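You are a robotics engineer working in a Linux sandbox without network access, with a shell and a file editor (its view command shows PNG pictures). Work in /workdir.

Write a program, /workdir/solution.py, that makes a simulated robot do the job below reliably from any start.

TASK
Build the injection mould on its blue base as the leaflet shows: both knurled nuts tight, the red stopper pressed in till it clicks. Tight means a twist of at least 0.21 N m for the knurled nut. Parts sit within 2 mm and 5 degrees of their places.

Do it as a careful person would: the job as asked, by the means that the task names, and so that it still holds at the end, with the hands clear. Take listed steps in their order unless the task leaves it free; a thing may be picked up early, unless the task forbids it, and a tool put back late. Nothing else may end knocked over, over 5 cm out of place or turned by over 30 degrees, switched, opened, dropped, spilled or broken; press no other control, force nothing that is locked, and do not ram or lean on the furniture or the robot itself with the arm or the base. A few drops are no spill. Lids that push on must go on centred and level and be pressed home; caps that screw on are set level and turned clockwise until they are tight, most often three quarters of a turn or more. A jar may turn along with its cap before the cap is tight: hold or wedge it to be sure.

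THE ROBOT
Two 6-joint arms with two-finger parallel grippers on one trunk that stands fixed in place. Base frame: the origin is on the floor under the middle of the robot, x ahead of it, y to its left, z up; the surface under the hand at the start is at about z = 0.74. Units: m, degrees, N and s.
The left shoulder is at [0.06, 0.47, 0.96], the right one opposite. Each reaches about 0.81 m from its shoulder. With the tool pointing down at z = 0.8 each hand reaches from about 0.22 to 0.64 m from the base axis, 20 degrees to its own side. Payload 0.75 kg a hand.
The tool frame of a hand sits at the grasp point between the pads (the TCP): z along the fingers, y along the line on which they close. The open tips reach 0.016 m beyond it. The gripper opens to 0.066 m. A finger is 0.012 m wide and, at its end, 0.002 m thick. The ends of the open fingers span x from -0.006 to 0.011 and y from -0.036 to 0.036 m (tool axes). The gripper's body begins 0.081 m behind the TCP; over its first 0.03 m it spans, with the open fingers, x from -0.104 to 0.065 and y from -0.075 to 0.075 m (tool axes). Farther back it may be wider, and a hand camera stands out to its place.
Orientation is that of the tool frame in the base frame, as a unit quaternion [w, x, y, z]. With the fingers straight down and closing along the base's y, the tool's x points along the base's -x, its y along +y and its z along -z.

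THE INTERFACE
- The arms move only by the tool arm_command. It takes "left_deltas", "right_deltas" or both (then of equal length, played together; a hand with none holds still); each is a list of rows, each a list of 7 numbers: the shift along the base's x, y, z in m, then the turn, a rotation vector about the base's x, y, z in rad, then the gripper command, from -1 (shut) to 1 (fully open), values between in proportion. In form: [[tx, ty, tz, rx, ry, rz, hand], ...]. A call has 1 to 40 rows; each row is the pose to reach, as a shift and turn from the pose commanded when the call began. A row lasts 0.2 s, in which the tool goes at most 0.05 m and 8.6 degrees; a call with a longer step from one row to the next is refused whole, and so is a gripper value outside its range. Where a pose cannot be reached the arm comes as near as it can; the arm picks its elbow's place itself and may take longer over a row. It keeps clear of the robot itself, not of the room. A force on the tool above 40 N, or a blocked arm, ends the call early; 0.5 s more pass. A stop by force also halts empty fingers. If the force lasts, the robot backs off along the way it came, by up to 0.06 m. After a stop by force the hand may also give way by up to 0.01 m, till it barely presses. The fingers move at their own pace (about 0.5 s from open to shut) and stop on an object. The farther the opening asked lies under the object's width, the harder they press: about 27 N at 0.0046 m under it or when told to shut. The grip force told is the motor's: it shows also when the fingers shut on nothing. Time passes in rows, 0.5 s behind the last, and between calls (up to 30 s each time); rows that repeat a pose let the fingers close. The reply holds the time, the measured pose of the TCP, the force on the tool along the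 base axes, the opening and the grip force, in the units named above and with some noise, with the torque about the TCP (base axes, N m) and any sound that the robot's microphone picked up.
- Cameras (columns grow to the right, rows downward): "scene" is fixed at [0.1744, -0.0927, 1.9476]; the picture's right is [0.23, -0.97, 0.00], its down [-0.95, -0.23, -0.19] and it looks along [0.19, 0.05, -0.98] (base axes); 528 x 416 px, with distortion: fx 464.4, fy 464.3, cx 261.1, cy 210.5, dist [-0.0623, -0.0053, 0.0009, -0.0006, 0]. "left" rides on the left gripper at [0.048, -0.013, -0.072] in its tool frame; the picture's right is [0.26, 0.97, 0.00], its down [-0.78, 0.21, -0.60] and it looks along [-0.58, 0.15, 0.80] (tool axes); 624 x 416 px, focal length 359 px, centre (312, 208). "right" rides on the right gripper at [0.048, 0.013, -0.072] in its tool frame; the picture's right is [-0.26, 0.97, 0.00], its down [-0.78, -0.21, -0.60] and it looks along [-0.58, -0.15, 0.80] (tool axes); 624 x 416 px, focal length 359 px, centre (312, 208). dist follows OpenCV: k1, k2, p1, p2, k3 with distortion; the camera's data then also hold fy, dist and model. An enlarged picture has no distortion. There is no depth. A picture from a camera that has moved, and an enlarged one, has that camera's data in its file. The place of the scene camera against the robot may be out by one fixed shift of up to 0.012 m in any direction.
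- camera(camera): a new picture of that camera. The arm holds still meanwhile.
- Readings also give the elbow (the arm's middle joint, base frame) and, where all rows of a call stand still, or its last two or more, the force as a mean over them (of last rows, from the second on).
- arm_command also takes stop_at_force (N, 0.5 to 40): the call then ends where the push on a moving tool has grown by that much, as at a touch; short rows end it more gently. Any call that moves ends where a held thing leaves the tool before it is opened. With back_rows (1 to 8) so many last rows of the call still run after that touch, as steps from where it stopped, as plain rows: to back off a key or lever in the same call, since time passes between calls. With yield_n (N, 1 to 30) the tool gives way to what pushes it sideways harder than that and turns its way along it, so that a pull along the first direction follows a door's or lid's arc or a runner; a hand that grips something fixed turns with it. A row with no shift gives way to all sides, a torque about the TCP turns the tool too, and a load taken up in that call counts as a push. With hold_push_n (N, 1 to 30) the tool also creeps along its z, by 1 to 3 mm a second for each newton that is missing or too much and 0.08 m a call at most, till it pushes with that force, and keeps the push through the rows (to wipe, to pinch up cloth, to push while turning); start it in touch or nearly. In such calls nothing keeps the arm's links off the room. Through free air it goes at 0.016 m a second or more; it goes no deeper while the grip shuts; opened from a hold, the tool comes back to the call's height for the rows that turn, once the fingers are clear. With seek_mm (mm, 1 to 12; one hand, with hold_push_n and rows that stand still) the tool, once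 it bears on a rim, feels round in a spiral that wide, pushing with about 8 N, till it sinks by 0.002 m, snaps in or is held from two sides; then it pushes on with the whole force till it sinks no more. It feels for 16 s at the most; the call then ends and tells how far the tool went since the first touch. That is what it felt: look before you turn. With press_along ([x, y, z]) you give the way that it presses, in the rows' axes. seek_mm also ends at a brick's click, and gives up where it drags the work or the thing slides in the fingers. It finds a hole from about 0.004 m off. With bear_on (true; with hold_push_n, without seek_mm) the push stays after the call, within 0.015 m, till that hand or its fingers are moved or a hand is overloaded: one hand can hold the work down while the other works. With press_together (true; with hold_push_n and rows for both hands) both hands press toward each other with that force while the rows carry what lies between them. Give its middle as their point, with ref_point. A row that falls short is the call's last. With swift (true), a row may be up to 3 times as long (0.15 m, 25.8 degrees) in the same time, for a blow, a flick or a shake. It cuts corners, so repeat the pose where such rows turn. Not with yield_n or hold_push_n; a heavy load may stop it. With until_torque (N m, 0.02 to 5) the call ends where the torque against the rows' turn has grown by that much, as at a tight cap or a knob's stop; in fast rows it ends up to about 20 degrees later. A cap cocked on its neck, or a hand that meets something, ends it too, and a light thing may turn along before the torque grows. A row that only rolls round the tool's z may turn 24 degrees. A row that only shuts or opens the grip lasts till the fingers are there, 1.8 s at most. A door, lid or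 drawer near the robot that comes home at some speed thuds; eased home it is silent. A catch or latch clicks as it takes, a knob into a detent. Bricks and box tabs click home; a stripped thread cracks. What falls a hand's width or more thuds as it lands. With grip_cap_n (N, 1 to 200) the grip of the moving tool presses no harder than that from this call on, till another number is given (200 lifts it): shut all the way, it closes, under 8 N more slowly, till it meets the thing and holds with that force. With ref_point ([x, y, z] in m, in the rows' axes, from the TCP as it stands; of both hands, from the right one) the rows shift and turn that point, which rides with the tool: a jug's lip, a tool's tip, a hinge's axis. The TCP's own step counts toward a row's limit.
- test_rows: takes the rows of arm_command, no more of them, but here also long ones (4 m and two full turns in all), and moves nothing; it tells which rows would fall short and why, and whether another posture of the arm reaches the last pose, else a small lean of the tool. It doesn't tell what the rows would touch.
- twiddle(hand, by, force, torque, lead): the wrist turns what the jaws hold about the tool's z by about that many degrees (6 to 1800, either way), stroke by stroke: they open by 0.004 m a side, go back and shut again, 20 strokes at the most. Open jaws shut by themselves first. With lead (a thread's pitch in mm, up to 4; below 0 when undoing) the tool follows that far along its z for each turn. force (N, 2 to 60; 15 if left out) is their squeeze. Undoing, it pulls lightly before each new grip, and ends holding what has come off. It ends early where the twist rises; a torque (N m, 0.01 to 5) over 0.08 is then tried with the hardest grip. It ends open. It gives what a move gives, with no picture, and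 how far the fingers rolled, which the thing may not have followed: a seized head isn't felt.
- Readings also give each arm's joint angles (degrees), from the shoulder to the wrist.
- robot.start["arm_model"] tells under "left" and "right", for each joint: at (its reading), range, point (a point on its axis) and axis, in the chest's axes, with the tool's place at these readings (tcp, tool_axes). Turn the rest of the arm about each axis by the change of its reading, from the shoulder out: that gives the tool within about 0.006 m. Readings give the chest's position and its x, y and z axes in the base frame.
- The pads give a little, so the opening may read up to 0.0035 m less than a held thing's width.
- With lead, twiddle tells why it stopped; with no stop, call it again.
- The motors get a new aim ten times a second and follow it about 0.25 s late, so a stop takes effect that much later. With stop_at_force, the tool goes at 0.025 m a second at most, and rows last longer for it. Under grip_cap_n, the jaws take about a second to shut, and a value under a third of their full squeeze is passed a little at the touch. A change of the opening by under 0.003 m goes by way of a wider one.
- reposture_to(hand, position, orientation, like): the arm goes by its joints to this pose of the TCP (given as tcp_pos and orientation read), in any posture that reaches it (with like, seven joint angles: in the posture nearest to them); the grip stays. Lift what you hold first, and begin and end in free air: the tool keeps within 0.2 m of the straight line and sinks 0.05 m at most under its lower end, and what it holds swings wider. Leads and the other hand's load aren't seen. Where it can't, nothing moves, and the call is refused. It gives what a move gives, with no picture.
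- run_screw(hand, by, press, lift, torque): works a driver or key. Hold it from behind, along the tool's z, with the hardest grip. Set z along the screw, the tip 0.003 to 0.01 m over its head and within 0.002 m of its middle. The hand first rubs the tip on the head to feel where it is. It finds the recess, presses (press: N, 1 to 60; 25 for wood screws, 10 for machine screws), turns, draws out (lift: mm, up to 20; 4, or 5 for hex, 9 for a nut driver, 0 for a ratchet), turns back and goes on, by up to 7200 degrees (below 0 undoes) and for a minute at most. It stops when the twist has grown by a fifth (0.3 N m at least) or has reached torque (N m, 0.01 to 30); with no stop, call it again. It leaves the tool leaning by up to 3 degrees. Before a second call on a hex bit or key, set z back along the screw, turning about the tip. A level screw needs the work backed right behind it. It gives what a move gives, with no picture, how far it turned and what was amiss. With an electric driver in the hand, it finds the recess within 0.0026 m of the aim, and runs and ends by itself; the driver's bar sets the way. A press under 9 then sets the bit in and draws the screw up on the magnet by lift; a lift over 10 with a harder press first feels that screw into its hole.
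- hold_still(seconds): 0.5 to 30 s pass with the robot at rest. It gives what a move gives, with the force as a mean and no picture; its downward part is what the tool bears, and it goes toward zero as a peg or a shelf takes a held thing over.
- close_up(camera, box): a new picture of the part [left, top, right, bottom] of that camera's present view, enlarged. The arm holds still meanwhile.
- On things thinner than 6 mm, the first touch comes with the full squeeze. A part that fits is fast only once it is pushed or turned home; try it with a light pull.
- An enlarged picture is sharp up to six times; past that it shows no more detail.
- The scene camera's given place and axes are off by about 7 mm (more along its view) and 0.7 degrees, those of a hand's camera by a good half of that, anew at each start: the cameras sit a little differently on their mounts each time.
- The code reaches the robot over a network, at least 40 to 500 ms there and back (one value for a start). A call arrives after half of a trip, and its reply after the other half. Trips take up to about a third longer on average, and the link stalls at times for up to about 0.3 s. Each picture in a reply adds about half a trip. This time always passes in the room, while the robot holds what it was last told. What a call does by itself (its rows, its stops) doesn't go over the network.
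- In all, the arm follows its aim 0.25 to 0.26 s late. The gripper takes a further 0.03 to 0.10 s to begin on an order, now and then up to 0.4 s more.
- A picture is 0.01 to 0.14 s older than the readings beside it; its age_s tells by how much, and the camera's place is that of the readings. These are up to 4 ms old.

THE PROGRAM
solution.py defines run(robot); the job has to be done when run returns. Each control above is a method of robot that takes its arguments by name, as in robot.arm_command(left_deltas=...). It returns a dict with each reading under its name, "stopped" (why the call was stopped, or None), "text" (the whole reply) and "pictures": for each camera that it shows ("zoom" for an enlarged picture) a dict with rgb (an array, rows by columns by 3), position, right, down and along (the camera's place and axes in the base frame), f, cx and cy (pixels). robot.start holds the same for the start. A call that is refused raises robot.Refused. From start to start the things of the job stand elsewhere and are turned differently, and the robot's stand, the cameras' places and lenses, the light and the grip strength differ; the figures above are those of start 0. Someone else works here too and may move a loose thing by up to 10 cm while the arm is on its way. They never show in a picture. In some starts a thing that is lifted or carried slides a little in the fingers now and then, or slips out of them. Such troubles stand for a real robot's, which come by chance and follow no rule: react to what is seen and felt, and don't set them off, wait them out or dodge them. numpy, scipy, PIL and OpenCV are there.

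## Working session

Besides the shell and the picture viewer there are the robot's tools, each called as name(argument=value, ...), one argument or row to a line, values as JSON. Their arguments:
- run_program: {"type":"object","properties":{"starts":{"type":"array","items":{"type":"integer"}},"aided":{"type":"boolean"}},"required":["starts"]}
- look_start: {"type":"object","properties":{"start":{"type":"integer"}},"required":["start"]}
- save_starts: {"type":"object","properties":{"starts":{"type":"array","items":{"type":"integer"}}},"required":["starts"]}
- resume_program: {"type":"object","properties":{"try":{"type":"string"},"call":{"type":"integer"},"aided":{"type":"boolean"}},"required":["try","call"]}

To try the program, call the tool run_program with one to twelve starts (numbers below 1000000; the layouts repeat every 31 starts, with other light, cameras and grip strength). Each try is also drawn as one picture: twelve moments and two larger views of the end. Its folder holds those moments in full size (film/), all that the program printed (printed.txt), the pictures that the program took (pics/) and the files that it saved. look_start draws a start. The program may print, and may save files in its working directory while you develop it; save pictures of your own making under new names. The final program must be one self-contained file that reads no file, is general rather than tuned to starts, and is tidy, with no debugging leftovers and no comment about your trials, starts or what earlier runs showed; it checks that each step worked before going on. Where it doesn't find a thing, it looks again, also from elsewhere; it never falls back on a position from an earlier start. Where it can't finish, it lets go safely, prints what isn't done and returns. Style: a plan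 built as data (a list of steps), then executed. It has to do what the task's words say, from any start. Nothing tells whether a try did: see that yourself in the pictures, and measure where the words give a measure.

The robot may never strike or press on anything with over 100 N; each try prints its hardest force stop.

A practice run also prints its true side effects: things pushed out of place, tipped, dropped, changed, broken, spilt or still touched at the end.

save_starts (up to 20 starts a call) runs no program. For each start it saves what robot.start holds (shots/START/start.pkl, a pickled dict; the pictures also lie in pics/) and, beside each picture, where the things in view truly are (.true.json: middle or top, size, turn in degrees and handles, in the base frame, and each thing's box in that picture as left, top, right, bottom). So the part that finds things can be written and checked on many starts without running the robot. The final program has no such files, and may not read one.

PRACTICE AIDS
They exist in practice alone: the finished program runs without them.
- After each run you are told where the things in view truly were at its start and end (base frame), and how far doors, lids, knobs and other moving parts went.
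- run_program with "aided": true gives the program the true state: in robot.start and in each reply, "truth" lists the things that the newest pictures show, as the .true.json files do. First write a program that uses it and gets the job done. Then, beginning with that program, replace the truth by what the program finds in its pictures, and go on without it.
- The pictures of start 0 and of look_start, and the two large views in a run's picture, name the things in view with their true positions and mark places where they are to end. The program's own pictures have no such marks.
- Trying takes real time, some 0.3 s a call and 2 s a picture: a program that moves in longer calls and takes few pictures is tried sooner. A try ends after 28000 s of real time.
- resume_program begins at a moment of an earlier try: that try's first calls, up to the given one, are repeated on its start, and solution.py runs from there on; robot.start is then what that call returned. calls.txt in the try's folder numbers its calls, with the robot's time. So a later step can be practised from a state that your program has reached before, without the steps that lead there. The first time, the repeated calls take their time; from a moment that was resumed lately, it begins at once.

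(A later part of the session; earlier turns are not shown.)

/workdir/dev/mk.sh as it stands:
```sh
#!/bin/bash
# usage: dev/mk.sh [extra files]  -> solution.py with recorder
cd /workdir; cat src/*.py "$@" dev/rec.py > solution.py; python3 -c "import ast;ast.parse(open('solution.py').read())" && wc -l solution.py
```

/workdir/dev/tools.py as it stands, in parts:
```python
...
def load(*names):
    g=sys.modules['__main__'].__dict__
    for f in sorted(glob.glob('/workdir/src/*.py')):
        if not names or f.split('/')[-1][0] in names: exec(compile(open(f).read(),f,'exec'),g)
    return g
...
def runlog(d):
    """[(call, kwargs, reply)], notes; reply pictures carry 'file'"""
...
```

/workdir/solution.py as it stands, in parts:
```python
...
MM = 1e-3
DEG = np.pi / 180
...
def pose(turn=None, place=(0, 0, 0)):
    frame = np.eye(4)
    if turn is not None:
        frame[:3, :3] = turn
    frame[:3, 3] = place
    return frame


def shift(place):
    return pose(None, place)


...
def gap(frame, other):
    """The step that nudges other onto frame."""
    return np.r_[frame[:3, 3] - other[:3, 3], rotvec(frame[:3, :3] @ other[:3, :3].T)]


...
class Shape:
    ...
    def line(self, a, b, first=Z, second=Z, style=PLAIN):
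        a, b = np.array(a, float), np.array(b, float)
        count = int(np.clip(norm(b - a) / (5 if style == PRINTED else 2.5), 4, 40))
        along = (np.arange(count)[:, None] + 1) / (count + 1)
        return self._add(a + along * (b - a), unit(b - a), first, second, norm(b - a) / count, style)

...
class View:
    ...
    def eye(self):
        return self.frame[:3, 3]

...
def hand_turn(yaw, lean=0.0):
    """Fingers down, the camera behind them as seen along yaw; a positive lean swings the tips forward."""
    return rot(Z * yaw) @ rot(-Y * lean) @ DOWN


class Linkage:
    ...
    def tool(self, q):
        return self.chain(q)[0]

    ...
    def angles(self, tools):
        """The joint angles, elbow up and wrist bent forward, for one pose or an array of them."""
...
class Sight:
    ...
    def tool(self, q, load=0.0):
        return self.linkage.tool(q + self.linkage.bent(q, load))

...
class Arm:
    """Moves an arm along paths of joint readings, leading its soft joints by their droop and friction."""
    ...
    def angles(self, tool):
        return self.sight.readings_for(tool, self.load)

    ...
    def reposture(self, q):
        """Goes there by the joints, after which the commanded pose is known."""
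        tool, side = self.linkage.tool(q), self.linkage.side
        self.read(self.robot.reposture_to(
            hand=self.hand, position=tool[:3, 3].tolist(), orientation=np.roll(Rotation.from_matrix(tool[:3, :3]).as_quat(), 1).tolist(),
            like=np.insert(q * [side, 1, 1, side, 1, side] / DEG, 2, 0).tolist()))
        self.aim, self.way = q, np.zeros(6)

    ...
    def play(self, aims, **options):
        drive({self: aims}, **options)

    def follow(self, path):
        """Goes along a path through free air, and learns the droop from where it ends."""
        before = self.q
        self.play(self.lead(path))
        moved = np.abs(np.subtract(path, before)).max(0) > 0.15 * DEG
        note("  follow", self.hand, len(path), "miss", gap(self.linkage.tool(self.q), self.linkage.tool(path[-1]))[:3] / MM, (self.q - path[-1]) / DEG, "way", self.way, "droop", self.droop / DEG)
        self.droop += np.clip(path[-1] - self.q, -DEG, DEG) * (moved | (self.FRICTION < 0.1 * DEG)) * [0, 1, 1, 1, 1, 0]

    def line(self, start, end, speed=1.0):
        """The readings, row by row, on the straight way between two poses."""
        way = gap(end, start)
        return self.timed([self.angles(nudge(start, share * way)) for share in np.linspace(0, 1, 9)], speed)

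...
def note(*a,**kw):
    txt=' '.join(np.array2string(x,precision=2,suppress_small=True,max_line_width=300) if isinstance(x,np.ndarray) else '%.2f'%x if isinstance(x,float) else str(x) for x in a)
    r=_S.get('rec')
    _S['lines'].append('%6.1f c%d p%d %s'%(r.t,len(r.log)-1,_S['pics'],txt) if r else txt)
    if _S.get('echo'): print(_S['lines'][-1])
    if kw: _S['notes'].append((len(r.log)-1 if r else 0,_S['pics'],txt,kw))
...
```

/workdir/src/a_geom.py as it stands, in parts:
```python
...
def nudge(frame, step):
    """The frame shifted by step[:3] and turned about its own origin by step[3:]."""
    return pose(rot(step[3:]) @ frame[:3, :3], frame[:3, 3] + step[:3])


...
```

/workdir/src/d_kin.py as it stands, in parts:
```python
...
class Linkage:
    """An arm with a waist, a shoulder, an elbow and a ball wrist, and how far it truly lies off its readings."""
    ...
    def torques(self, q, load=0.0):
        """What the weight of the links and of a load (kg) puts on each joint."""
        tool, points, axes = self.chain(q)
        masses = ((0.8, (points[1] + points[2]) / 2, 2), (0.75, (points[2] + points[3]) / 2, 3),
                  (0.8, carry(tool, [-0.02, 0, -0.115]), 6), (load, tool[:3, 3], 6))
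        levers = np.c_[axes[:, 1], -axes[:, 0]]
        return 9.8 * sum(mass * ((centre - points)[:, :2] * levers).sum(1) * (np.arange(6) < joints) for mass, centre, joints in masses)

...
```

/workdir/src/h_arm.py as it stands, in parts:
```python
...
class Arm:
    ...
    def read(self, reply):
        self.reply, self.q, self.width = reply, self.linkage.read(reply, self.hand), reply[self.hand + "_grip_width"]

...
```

View /tmp/m.png

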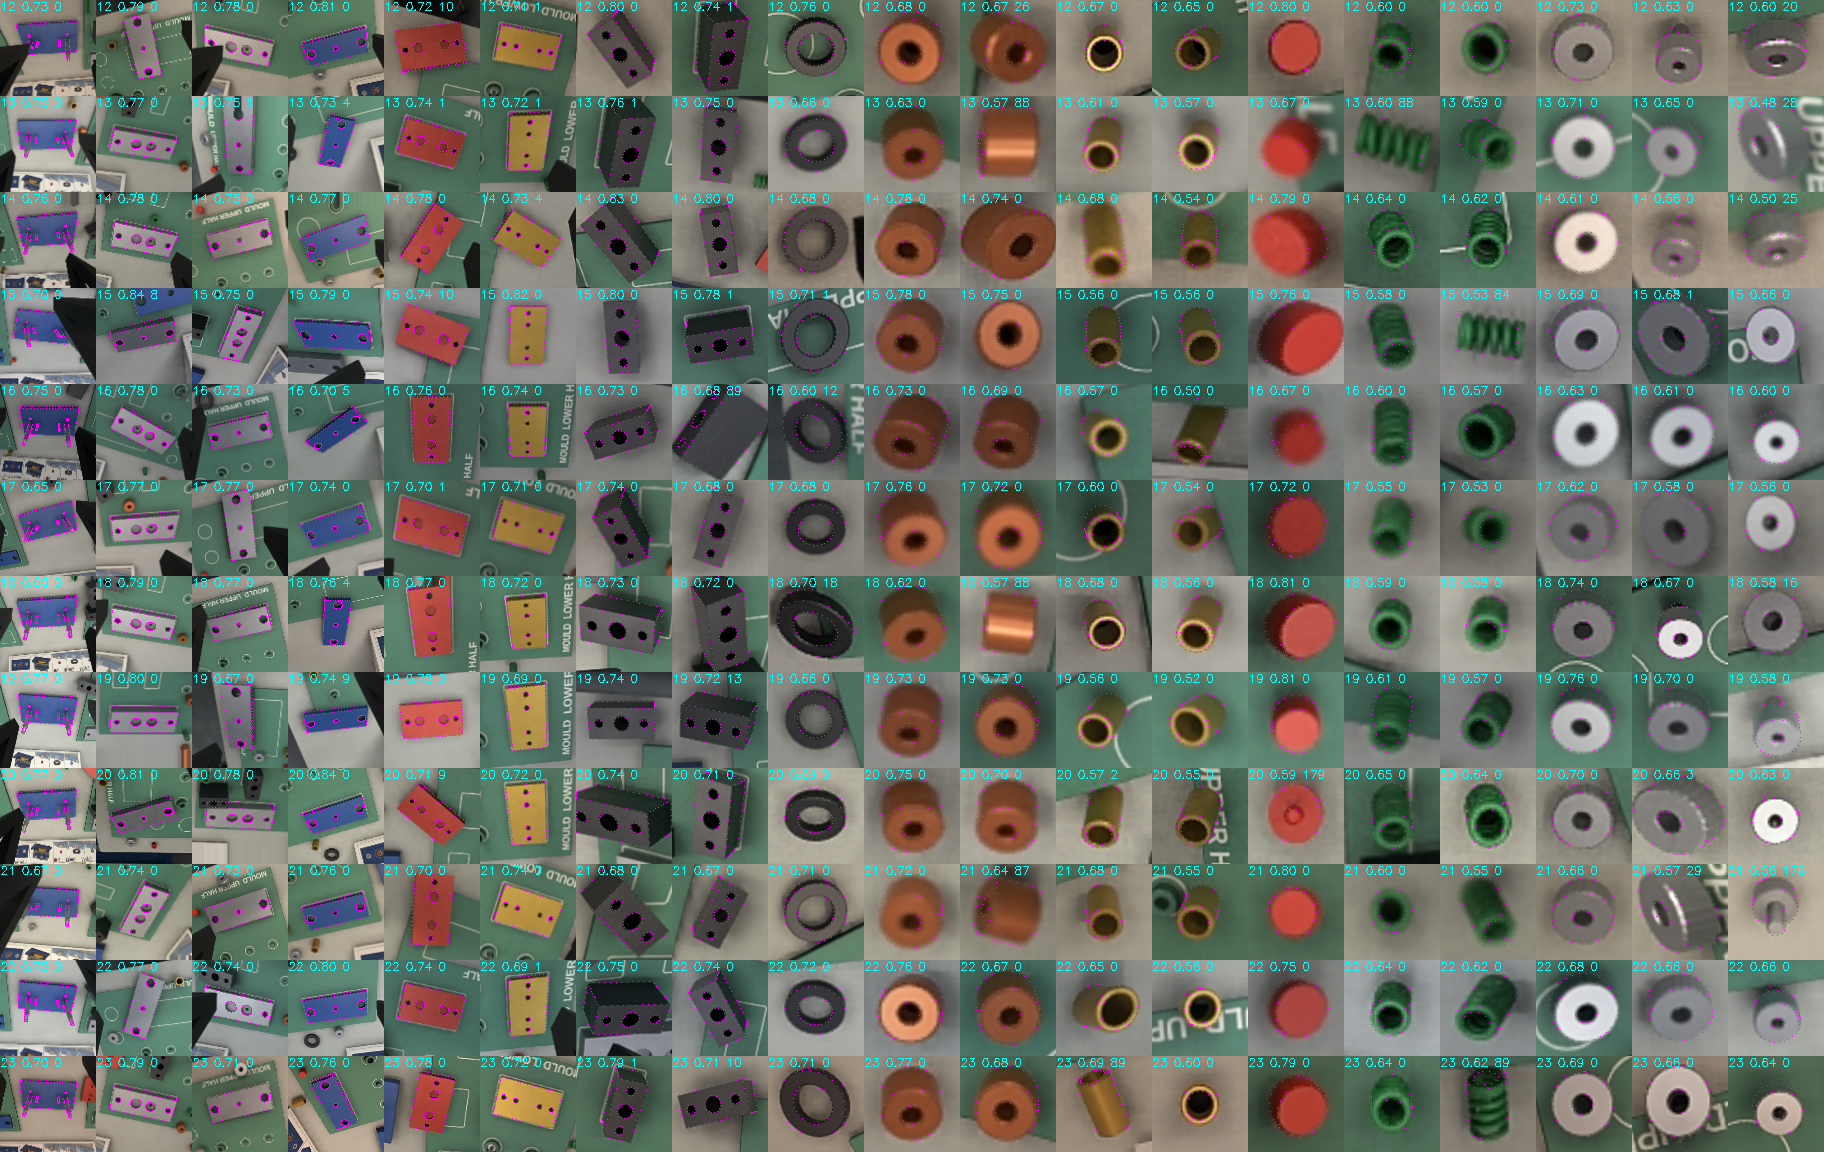

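```bash
cd /workdir
cat > dev/x3.py <<'E'


def run(robot):
    A=[Arm(robot,'left'),Arm(robot,'right')]
    for a in A[::-1]: a.reposture(a.angles(a.rest))
    a=A[0];T=pose(hand_turn(-60*DEG,5*DEG),(.40,.03,.95))
    a.follow(a.line(a.tool,T))
    def go(aims,tag):
        a.play(aims);note(tag,(a.aim-q0)/DEG,(a.q-r0)/DEG,gap(a.linkage.tool(a.q),a.linkage.tool(r0))[:3]/MM,aim=a.aim,q=a.q)
    q0,r0=a.aim.copy(),a.q.copy();E=np.eye(6)*DEG
    for k in range(5): go([q0],'same')
    for j in (3,4):
        for d in (.1,.2,.3,.6,.9,.8,.7,.6,.3,0): go([q0+E[j]*d],'j%d'%j)
    for d in (.3,.6,.9,1.2,.9,.6,.3,0): go([q0+E[0]*d],'j0')
    for rep in range(2):
        a.follow(a.line(a.tool,T));P=T
        for z in (20,50,54,58,70,72,74):
            N=shift(-Z*z*MM)@T;a.follow(a.line(P,N,.3));P=N
E
dev/mk.sh dev/x3.py
```

```text
1129 solution.py
```

run_program(
  starts=[1],
  aided=true,
)

```text
start 1: the program ran to its end; ended at 58 s after 52 calls; force stops 0; side effects: none; picture: runs/012_start1/film.png
truly, at the start (base frame, m): mould base middle [0.518, -0.015, 0.803], turned -84.0 degrees; ejector plate middle [0.336, 0.093, 0.751], turned -84.0 degrees; retainer plate middle [0.445, 0.457, 0.744], turned 44.0 degrees; core plate middle [0.595, 0.2, 0.756], turned -90.0 degrees; cavity plate middle [0.39, -0.25, 0.758], turned -90.0 degrees; top plate middle [0.566, -0.325, 0.754], turned 80.0 degrees; spacer block middle [0.4, 0.08, 0.766], turned 169.0 degrees; ejector pin middle [0.46, 0.345, 0.779], turned -90.0 degrees; return spring middle [0.659, 0.311, 0.751], turned -143.0 degrees; core insert middle [0.544, 0.3, 0.757], turned 39.0 degrees; guide bush middle [0.648, -0.252, 0.763], turned -25.0 degrees; spacer block middle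 [0.345, -0.026, 0.761], turned -103.0 degrees; ejector pin middle [0.46, 0.285, 0.779], turned -90.0 degrees; return spring middle [0.575, 0.106, 0.759], turned -56.0 degrees; core insert middle [0.71, 0.313, 0.749], turned 22.0 degrees; guide bush middle [0.679, -0.436, 0.755], turned 78.0 degrees
truly, at the end (base frame, m): mould base middle [0.518, -0.015, 0.803], turned -84.0 degrees; ejector plate middle [0.336, 0.093, 0.751], turned -84.0 degrees; retainer plate middle [0.445, 0.457, 0.744], turned 44.0 degrees; core plate middle [0.595, 0.2, 0.756], turned -90.0 degrees; cavity plate middle [0.39, -0.25, 0.758], turned -90.0 degrees; top plate middle [0.566, -0.325, 0.754], turned 80.0 degrees; spacer block middle [0.4, 0.08, 0.766], turned 169.0 degrees; ejector pin middle [0.46, 0.345, 0.779], turned -90.0 degrees; return spring middle [0.659, 0.311, 0.751], turned -143.0 degrees; core insert middle [0.544, 0.3, 0.757], turned 39.0 degrees; guide bush middle [0.648, -0.252, 0.763], turned -25.0 degrees; spacer block middle [0.345, -0.026, 0.761], turned -103.0 degrees; ejector pin middle [0.46, 0.285, 0.779], turned -90.0 degrees; return spring middle [0.575, 0.106, 0.759], turned -56.0 degrees; core insert middle [0.71, 0.313, 0.749], turned 22.0 degrees; guide bush middle [0.679, -0.436, 0.755], turned 78.0 degrees
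```

```bash
cd /workdir && cat runs/012_start1/printed.txt; cut -c8-190 runs/012_start1/notes.txt | tr -s ' ' | cut -d' ' -f3-
```

```text
follow left 16 miss [ -1.94 2.17 -13.82] [ 0.06 0.86 1.02 -0.21 -0.3 0.02] way [-1. 1. -1. -1. 1. 1.] droop [0. 0. 0. 0. 0. 0.]
same [0. 0. 0. 0. 0. 0.] [-0.01 0.13 -0.31 0.01 0.16 0.1 ] [ 0.29 -0.47 0.44]
same [0. 0. 0. 0. 0. 0.] [-0.04 0.09 -0.3 -0. 0.19 0.09] [-0.04 -0.52 0.71]
same [0. 0. 0. 0. 0. 0.] [-0.04 0.12 -0.36 -0. 0.22 0.09] [-0.01 -0.65 0.73]
same [0. 0. 0. 0. 0. 0.] [-0.06 0.12 -0.37 0.02 0.21 0.08] [-0.07 -0.77 0.83]
same [0. 0. 0. 0. 0. 0.] [-0.06 0.12 -0.37 0. 0.2 0.12] [-0.1 -0.88 0.84]
j3 [0. 0. 0. 0.1 0. 0. ] [-0.07 0.12 -0.38 -0. 0.19 0.12] [-0.11 -0.95 0.84]
j3 [0. 0. 0. 0.2 0. 0. ] [-0.13 0.2 -0.49 0.39 0.21 0.1 ] [ 0.72 -0.7 0.7 ]
j3 [0. 0. 0. 0.3 0. 0. ] [-0.13 0.2 -0.5 0.39 0.2 0.1 ] [ 0.71 -0.78 0.7 ]
j3 [0. 0. 0. 0.6 0. 0. ] [-0.15 0.3 -0.52 0.41 0.26 0.09] [ 0.57 -0.71 -0.07]
j3 [0. 0. 0. 0.9 0. 0. ] [-0.17 0.33 -0.56 0.88 0.4 0.08] [ 1.43 0.45 -0.26]
j3 [0. 0. 0. 0.8 0. 0. ] [-0.19 0.33 -0.56 0.89 0.41 0.12] [ 1.33 0.42 -0.26]
j3 [0. 0. 0. 0.7 0. 0. ] [-0.19 0.33 -0.57 0.89 0.4 0.12] [ 1.32 0.34 -0.26]
j3 [0. 0. 0. 0.6 0. 0. ] [-0.2 0.58 -1.1 0.88 0.71 0.11] [ 1.7 -0.33 0.19]
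j3 [0. 0. 0. 0.3 0. 0. ] [-0.2 0.57 -1.08 0.81 0.63 0.11] [ 1.64 -0.67 0.19]
j3 [0. 0. 0. 0. 0. 0.] [-0.19 0.62 -1.2 0.29 0.9 0.2 ] [-0.02 -1.29 0.31]
j4 [0. 0. 0. 0. 0.1 0. ] [-0.2 0.7 -1.28 0.3 0.72 0.2 ] [ 0.43 -2.04 0. ]
j4 [0. 0. 0. 0. 0.2 0. ] [-0.21 0.71 -1.27 0.3 0.72 0.19] [ 0.35 -2.05 -0.09]
j4 [0. 0. 0. 0. 0.3 0. ] [-0.21 0.71 -1.27 0.3 0.72 0.19] [ 0.35 -2.04 -0.18]
j4 [0. 0. 0. 0. 0.6 0. ] [-0.21 0.69 -0.9 0.29 0.79 0.19] [-0.66 -0.83 -1.98]
j4 [0. 0. 0. 0. 0.9 0. ] [-0.22 0.69 -0.87 0.3 1.33 0.22] [-1.94 0.72 -2.2 ]
j4 [0. 0. 0. 0. 0.8 0. ] [-0.23 0.7 -0.89 0.3 1.39 0.22] [-2.07 0.77 -2.18]
j4 [0. 0. 0. 0. 0.7 0. ] [-0.23 0.69 -1.22 0.28 1.57 0.21] [-1.8 0.22 -0.38]
j4 [0. 0. 0. 0. 0.6 0. ] [-0.23 0.73 -1.28 0.27 1.59 0.29] [-1.75 0.1 -0.36]
j4 [0. 0. 0. 0. 0.3 0. ] [-0.22 0.72 -1.28 -0.01 1. 0.3 ] [-1.16 -2.03 -0.26]
j4 [0. 0. 0. 0. 0. 0.] [-0.24 0.74 -1.3 0.28 0.57 0.21] [ 0.48 -2.75 -0.17]
j0 [0.3 0. 0. 0. 0. 0. ] [-0.23 0.73 -1.26 0.28 0.52 0.29] [ 0.55 -2.72 -0.28]
j0 [0.6 0. 0. 0. 0. 0. ] [-0.09 0.73 -1.28 0.18 0.29 0.3 ] [ 1.9 -2.82 -0.16]
j0 [0.9 0. 0. 0. 0. 0. ] [ 0.22 0.71 -0.91 0.18 0.36 0.3 ] [ 3.29 0.29 -1.97]
j0 [1.2 0. 0. 0. 0. 0. ] [ 0.51 0.7 -1. 0.2 0.7 0.31] [ 4.97 2.71 -1.51]
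j0 [0.9 0. 0. 0. 0. 0. ] [ 0.53 0.73 -1.08 0.19 0.59 0.29] [ 5.5 2.28 -1.36]
j0 [0.6 0. 0. 0. 0. 0. ] [ 0.51 0.74 -1.08 0.19 0.59 0.28] [ 5.41 2.19 -1.45]
j0 [0.3 0. 0. 0. 0. 0. ] [ 0.34 0.76 -1.08 0.09 0.57 0.27] [ 3.89 0.9 -1.54]
j0 [0. 0. 0. 0. 0. 0.] [ 0.04 0.81 -1.18 0.02 0.6 0.37] [ 1.52 -1.24 -1.48]
follow left 3 miss [-0.44 0.89 -6.87] [-0.09 0.68 0.04 0.3 0.19 -0.18] way [-1. -1. 1. 1. -1. -1.] droop [ 0. -0.86 -1. 0.21 0.3 0. ]
follow left 5 miss [ 0.07 -0.18 -0.33] [ 0.07 0.2 -0.31 -0.2 0.26 0.1 ] way [ 1. 1. 1. -1. -1. 1.] droop [ 0. -1.53 -1.04 -0.09 0.11 0. ]
follow left 6 miss [ 1.63 -1.61 8.01] [-0.01 -0.57 -0.45 0.11 0.05 -0.1 ] way [-1. 1. 1. 0.62 -1. 0.86] droop [ 0. -1.73 -0.74 0.11 -0.15 0. ]
follow left 3 miss [-0.71 1.03 -1.41] [-0.03 -0.25 0.72 0.1 -0.47 -0.1 ] way [-0.72 1. 1. -1. -1. 1. ] droop [ 0. -1.16 -0.29 -0. -0.2 0. ]
follow left 3 miss [-1.61 0.53 -3. ] [-0.03 0.37 -0.13 -0.19 0.45 0.2 ] way [ 0.27 1. 1. -1. -1. 1. ] droop [ 0. -0.91 -1.01 -0.11 0.27 0. ]
follow left 4 miss [ 1.33 -0.86 1.66] [ 0.05 -0.15 -0.02 0.01 -0.35 0.16] way [ 1. 1. 1. 0.83 -1. -0.41] droop [ 0. -1.29 -0.88 0.08 -0.17 0. ]
follow left 2 miss [0.65 0.87 0.43] [ 0.03 -0.08 0.07 0.22 0.02 -0.22] way [-0.6 1. 1. 0.33 -1. -0.97] droop [ 0. -1.14 -0.86 0.07 0.17 0. ]
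follow left 2 miss [-0.33 -0.44 1.28] [-0.03 -0.04 -0.18 -0.08 0.22 -0.15] way [-1. 1. 1. -1. -1. 1.] droop [ 0. -1.05 -0.93 -0.16 0.15 0. ]
follow left 6 miss [-0.05 -1.28 -3.17] [-0.01 0.27 0.13 -0.2 -0.43 0.04] way [-0.06 -1. -1. 1. 1. 0.72] droop [ 0. -1.02 -0.93 -0.08 -0.07 0. ]
follow left 5 miss [ 0.74 -0.05 2.62] [-0.02 0.14 -0.76 0.21 0.67 -0.03] way [ 0.35 1. 1. 0.84 -1. 0.92] droop [ 0. -1.29 -1.06 0.12 0.36 0. ]
follow left 6 miss [ 0.68 -0.45 2.27] [-0.01 -0.21 -0.03 0.1 -0.12 -0.02] way [ 0.92 1. 1. -1. -1. 1. ] droop [ 0. -1.43 -0.3 -0.09 -0.31 0. ]
follow left 3 miss [-0.79 0.65 -0.88] [ 0. -0.12 0.38 -0.07 -0.15 0.11] way [ 1. 1. 1. -1. -1. 1.] droop [ 0. -1.21 -0.27 -0.19 -0.19 0. ]
follow left 3 miss [ 0.1 -0.55 0.51] [ 0.04 -0.2 0.29 -0.19 -0.44 0.09] way [ 0.91 1. 1. 0.96 -1. -0.86] droop [ 0. -1.1 -0.64 -0.12 -0.05 0. ]
follow left 4 miss [-0.81 1.74 -1.57] [ 0.04 0.1 0.1 0.02 0.37 -0.32] way [-0.37 1. 1. 0.83 -1. -0.41] droop [ 0. -0.9 -0.64 0.07 0.39 0. ]
follow left 2 miss [ 0.33 -0.37 -0.31] [ 0.04 0.07 -0.07 -0.11 -0.08 0.24] way [-1. 1. 1. 0.14 -1. 1. ] droop [ 0. -1. -0.74 0.05 0.02 0. ]
follow left 2 miss [0.5 0.27 0.79] [ 0.02 -0.04 -0.09 0.1 0.1 0.26] way [-1. 1. 1. 0.99 -1. -0.97] droop [ 0. -1. -0.74 0.17 0.1 0. ]
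real 64 s cpu 0 s
```

```bash
cd /workdir && sed -n 10,12p runs/012_start1/calls.txt | cut -c1-300; cat > dev/x3.py <<'E'


def run(robot):
    A=[Arm(robot,'left'),Arm(robot,'right')]
    for a in A[::-1]: a.reposture(a.angles(a.rest))
    a=A[0];T=pose(hand_turn(-60*DEG,5*DEG),(.38,.06,.93))
    E=np.eye(6)*DEG
    for hold in (0,0,2,2):
        a.reposture(a.angles(shift((-.03,.05,.08))@T));a.droop*=0;a.play(a.line(shift((-.03,.05,.08))@T,T));q0=a.aim.copy();R=[a.q-a.aim]
        for k in range(1,11):
            a.play([q0+(E[3]+E[4]+E[5])*k*.5]*(1+hold));R.append(a.q-a.aim)
        for j in (3,4,5): note(hold,j,np.array(R)[:,j]/DEG)
    for hold in (0,0,2,2):
        a.reposture(a.angles(shift((-.03,.05,.08))@T));a.droop*=0;a.play(a.line(shift((-.03,.05,.08))@T,T));R=[]
        for k in range(1,11):
            N=shift(-Z*k*4*MM)@T
            a.play([a.angles(N)]*(1+hold));R.append(gap(a.tool,N)/np.repeat([MM,DEG],3))
        for j in range(6): note(hold,j,np.array(R)[:,j])
E
dev/mk.sh dev/x3.py
```

```text
10 13.3 s arm_command
11 14.2 s arm_command
12 15.0 s arm_command
1129 solution.py
```

run_program(
  starts=[1],
  aided=true,
)

```text
start 1: the program ran to its end; ended at 114 s after 98 calls; force stops 0; side effects: none; picture: runs/013_start1/film.png
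truly, at the start (base frame, m): mould base middle [0.518, -0.015, 0.803], turned -84.0 degrees; ejector plate middle [0.336, 0.093, 0.751], turned -84.0 degrees; retainer plate middle [0.445, 0.457, 0.744], turned 44.0 degrees; core plate middle [0.595, 0.2, 0.756], turned -90.0 degrees; cavity plate middle [0.39, -0.25, 0.758], turned -90.0 degrees; top plate middle [0.566, -0.325, 0.754], turned 80.0 degrees; spacer block middle [0.4, 0.08, 0.766], turned 169.0 degrees; ejector pin middle [0.46, 0.345, 0.779], turned -90.0 degrees; return spring middle [0.659, 0.311, 0.751], turned -143.0 degrees; core insert middle [0.544, 0.3, 0.757], turned 39.0 degrees; guide bush middle [0.648, -0.252, 0.763], turned -25.0 degrees; spacer block middle [0.345, -0.026, 0.761], turned -103.0 degrees; ejector pin middle [0.46, 0.285, 0.779], turned -90.0 degrees; return spring middle [0.575, 0.106, 0.759], turned -56.0 degrees; core insert middle [0.71, 0.313, 0.749], turned 22.0 degrees; guide bush middle [0.679, -0.436, 0.755], turned 78.0 degrees
truly, at the end (base frame, m): mould base middle [0.518, -0.015, 0.803], turned -84.0 degrees; ejector plate middle [0.336, 0.093, 0.751], turned -84.0 degrees; retainer plate middle [0.445, 0.457, 0.744], turned 44.0 degrees; core plate middle [0.595, 0.2, 0.756], turned -90.0 degrees; cavity plate middle [0.39, -0.25, 0.758], turned -90.0 degrees; top plate middle [0.566, -0.325, 0.754], turned 80.0 degrees; spacer block middle [0.4, 0.08, 0.766], turned 169.0 degrees; ejector pin middle [0.46, 0.345, 0.779], turned -90.0 degrees; return spring middle [0.659, 0.311, 0.751], turned -143.0 degrees; core insert middle [0.544, 0.3, 0.757], turned 39.0 degrees; guide bush middle [0.648, -0.252, 0.763], turned -25.0 degrees; spacer block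 middle [0.345, -0.026, 0.761], turned -103.0 degrees; ejector pin middle [0.46, 0.285, 0.779], turned -90.0 degrees; return spring middle [0.575, 0.106, 0.759], turned -56.0 degrees; core insert middle [0.71, 0.313, 0.749], turned 22.0 degrees; guide bush middle [0.679, -0.436, 0.755], turned 78.0 degrees
```

```bash
cd /workdir && cat runs/013_start1/printed.txt; cut -c8-190 runs/013_start1/notes.txt | tr -s ' ' | cut -d' ' -f3-
```

```text
0 3 [-0.08 -0.07 0.03 0.02 -0.05 0.03 -0.27 -0.17 -0.09 -0.27 -0.06]
0 4 [ 0.23 -0.26 -0.14 0.03 -0.1 -0.07 0.18 -0.06 -0.3 0.24 -0.05]
0 5 [ 0.38 -0.14 -0.23 -0.53 -0.23 -0.32 -0.4 -0.34 -0.25 -0.31 -0.53]
0 3 [ 0.13 -0.15 0.14 -0.27 -0.15 0.01 -0.35 -0.25 0.04 -0.28 -0.17]
0 4 [ 0.14 -0.06 0. 0.32 0.23 0.1 0.12 -0.27 -0.08 0.1 -0.17]
0 5 [ 0.07 -0.23 -0.34 -0.34 -0.4 -0.43 -0.22 -0.32 -0.49 -0.11 -0.29]
2 3 [ 0.04 0.23 -0.27 -0.14 0.01 -0.36 -0.16 -0.06 -0.07 0.02 -0.36]
2 4 [-0.16 0.03 -0.17 -0.17 -0.39 -0.19 -0.45 -0.05 0.17 0.06 0.23]
2 5 [ 0.37 -0.12 -0.02 -0.11 -0.22 -0.11 -0.23 -0.31 -0.23 -0.43 -0.32]
2 3 [-0.05 -0.1 0.01 0.02 0.03 0.15 -0.26 -0.21 -0.08 -0.37 -0.15]
2 4 [-0. -0.17 -0.05 -0.09 0.15 -0.09 -0.17 -0.26 -0.44 -0.26 -0.36]
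2 5 [ 0.37 -0.11 -0.41 -0.14 -0.1 -0.3 -0.31 -0.06 -0.22 -0.19 -0.32]
0 0 [0.29 1.62 2.02 1.99 1.49 1.27 1.19 1.32 1.26 1.12]
0 1 [5.08 3.08 2.67 2.62 2.94 3.26 3.25 2.9 2.88 3.01]
0 2 [-7.98 -4.28 -4.69 -4.67 -4.97 -5.43 -4.69 -4.99 -5.42 -4.09]
0 3 [1. 0.56 0.51 0.56 0.54 0.61 0.57 0.53 0.56 0.56]
0 4 [0.62 0.24 0.2 0.21 0.21 0.25 0.23 0.22 0.22 0.21]
0 5 [0.04 0.02 0.03 0.02 0.02 0.02 0.02 0.03 0.09 0.09]
0 0 [0.34 1.64 1.99 1.56 1.33 1.53 1.26 1.38 1.46 0.98]
0 1 [4.87 3.28 2.72 2.99 3.06 2.67 2.94 2.82 2.57 3.14]
0 2 [-7.59 -5.25 -5.46 -6.3 -5.23 -4.7 -5.28 -4.3 -4.98 -4.66]
0 3 [1.02 0.72 0.57 0.68 0.64 0.58 0.62 0.61 0.59 0.63]
0 4 [0.75 0.51 0.41 0.49 0.47 0.42 0.44 0.4 0.39 0.42]
0 5 [0.07 0.08 0.09 0.07 0.1 0.1 0.1 0.09 0.09 0.1 ]
2 0 [0.53 1.17 1.29 0.97 0.37 0.6 0.42 0.65 0.54 0.32]
2 1 [4.02 2.72 2.31 2.82 3.35 2.83 3. 2.52 2.81 2.86]
2 2 [-6.8 -4.55 -4.71 -4.4 -5.34 -4.69 -4.62 -4.89 -5.18 -5.84]
2 3 [0.89 0.64 0.57 0.6 0.71 0.62 0.61 0.59 0.6 0.71]
2 4 [0.63 0.44 0.41 0.43 0.5 0.45 0.44 0.45 0.44 0.52]
2 5 [0.1 0.09 0.09 0.1 0.09 0.09 0.1 0.12 0.14 0.12]
2 0 [0.03 1.49 1.43 1. 1.05 0.9 1.27 0.39 0.83 0.3 ]
2 1 [4.81 2.97 2.76 2.73 2.68 2.64 2.25 2.95 2.49 2.92]
2 2 [-7.92 -5.19 -6. -5.29 -4.42 -6.65 -4.78 -6.29 -5.13 -5.61]
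2 3 [1.08 0.66 0.69 0.68 0.66 0.71 0.64 0.75 0.58 0.63]
2 4 [0.83 0.48 0.48 0.48 0.47 0.51 0.43 0.54 0.41 0.52]
2 5 [0.06 0.06 0.04 0.02 0.03 0.03 0.1 0.1 0.11 0.12]
real 124 s cpu 0 s
```

```bash
cd /workdir
cat > /tmp/t.py <<'E'
import sys;sys.path.insert(0,'dev')
from tools import *
load()
D=[]
for s in range(12,24):
    log,_=runlog(f'011_start{s}');st=log[0][2]
    for h in('left','right'):
        L=Linkage(st['arm_model'][h],st['chest position']);R=[]
        for c,kw,r in log:
            if c=='reposture_to' and kw['hand']==h: T=pose(Rotation.from_quat(np.roll(kw['orientation'],-1)).as_matrix(),kw['position'])
            if c=='arm_command' and h+'_deltas' in kw:
                A=np.array([L.angles(nudge(T,np.array(x[:6]))) for x in kw[h+'_deltas']]);T=nudge(T,np.array(kw[h+'_deltas'][-1][:6]))
                q=L.read(r,h);d=A[-1]-A[-4];R.append([(q-A[-1])/DEG,L.torques(q)/Arm.SPRINGS/DEG,np.sign(d)*(abs(d)>1*DEG),(A[-1]-A[-2])/DEG])
        R=np.array(R);D.append(R)
        print(s,h,[np.linalg.lstsq(R[R[:,2,j]!=0][:,1:3,j],R[R[:,2,j]!=0][:,0,j],rcond=None)[0].round(2) for j in (0,1,2,4)]) if s<17 else 0
R=np.vstack(D)
for j in range(6):
    r=R[R[:,2,j]!=0][:,:,j];M=np.c_[r[:,1:],np.ones(len(r))];x=np.linalg.lstsq(M,r[:,0],rcond=None)[0];print(j,x,(M@x-r[:,0]).std())
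E
python3 /tmp/t.py
```

```text
12 left [array([ 0.  , -0.38]), array([ 0.7 , -0.55]), array([ 0.6 , -0.49]), array([ 0.63, -0.16])]
12 right [array([ 0.  , -0.33]), array([ 0.72, -0.58]), array([ 0.57, -0.44]), array([ 0.66, -0.1 ])]
13 left [array([ 0.  , -0.28]), array([ 0.67, -0.52]), array([ 0.58, -0.5 ]), array([-0.79, -0.12])]
13 right [array([ 0.  , -0.22]), array([ 0.7 , -0.57]), array([ 0.51, -0.5 ]), array([-0.29, -0.06])]
14 left [array([ 0.  , -0.33]), array([ 0.72, -0.68]), array([ 0.71, -0.54]), array([-0.34, -0.13])]
14 right [array([ 0.  , -0.41]), array([ 0.58, -0.47]), array([ 0.91, -0.49]), array([0.01, 0.08])]
15 left [array([ 0.  , -0.41]), array([ 0.75, -0.5 ]), array([ 0.51, -0.33]), array([ 0.78, -0.1 ])]
15 right [array([ 0.  , -0.36]), array([ 0.68, -0.54]), array([ 0.6 , -0.46]), array([-0.03, -0.06])]
16 left [array([ 0.  , -0.38]), array([ 0.75, -0.61]), array([ 0.54, -0.42]), array([-0.55,  0.03])]
16 right [array([ 0.  , -0.38]), array([ 0.8 , -0.64]), array([ 0.39, -0.55]), array([ 0.51, -0.17])]
0 [ 0.    -0.282 -0.239  0.009] 0.09647135962047522
1 [ 0.816 -0.641  0.241 -0.124] 0.21684661052676965
2 [-1.073 -0.46   0.044  1.45 ] 0.3261516954812353
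3 [ 0.229 -0.1   -0.319 -0.015] 0.10512128233605357
4 [-0.042  0.015 -0.893  0.034] 0.24651154732147088
5 [-11.198  -0.201  -0.429   0.006] 0.14796892386447083
```

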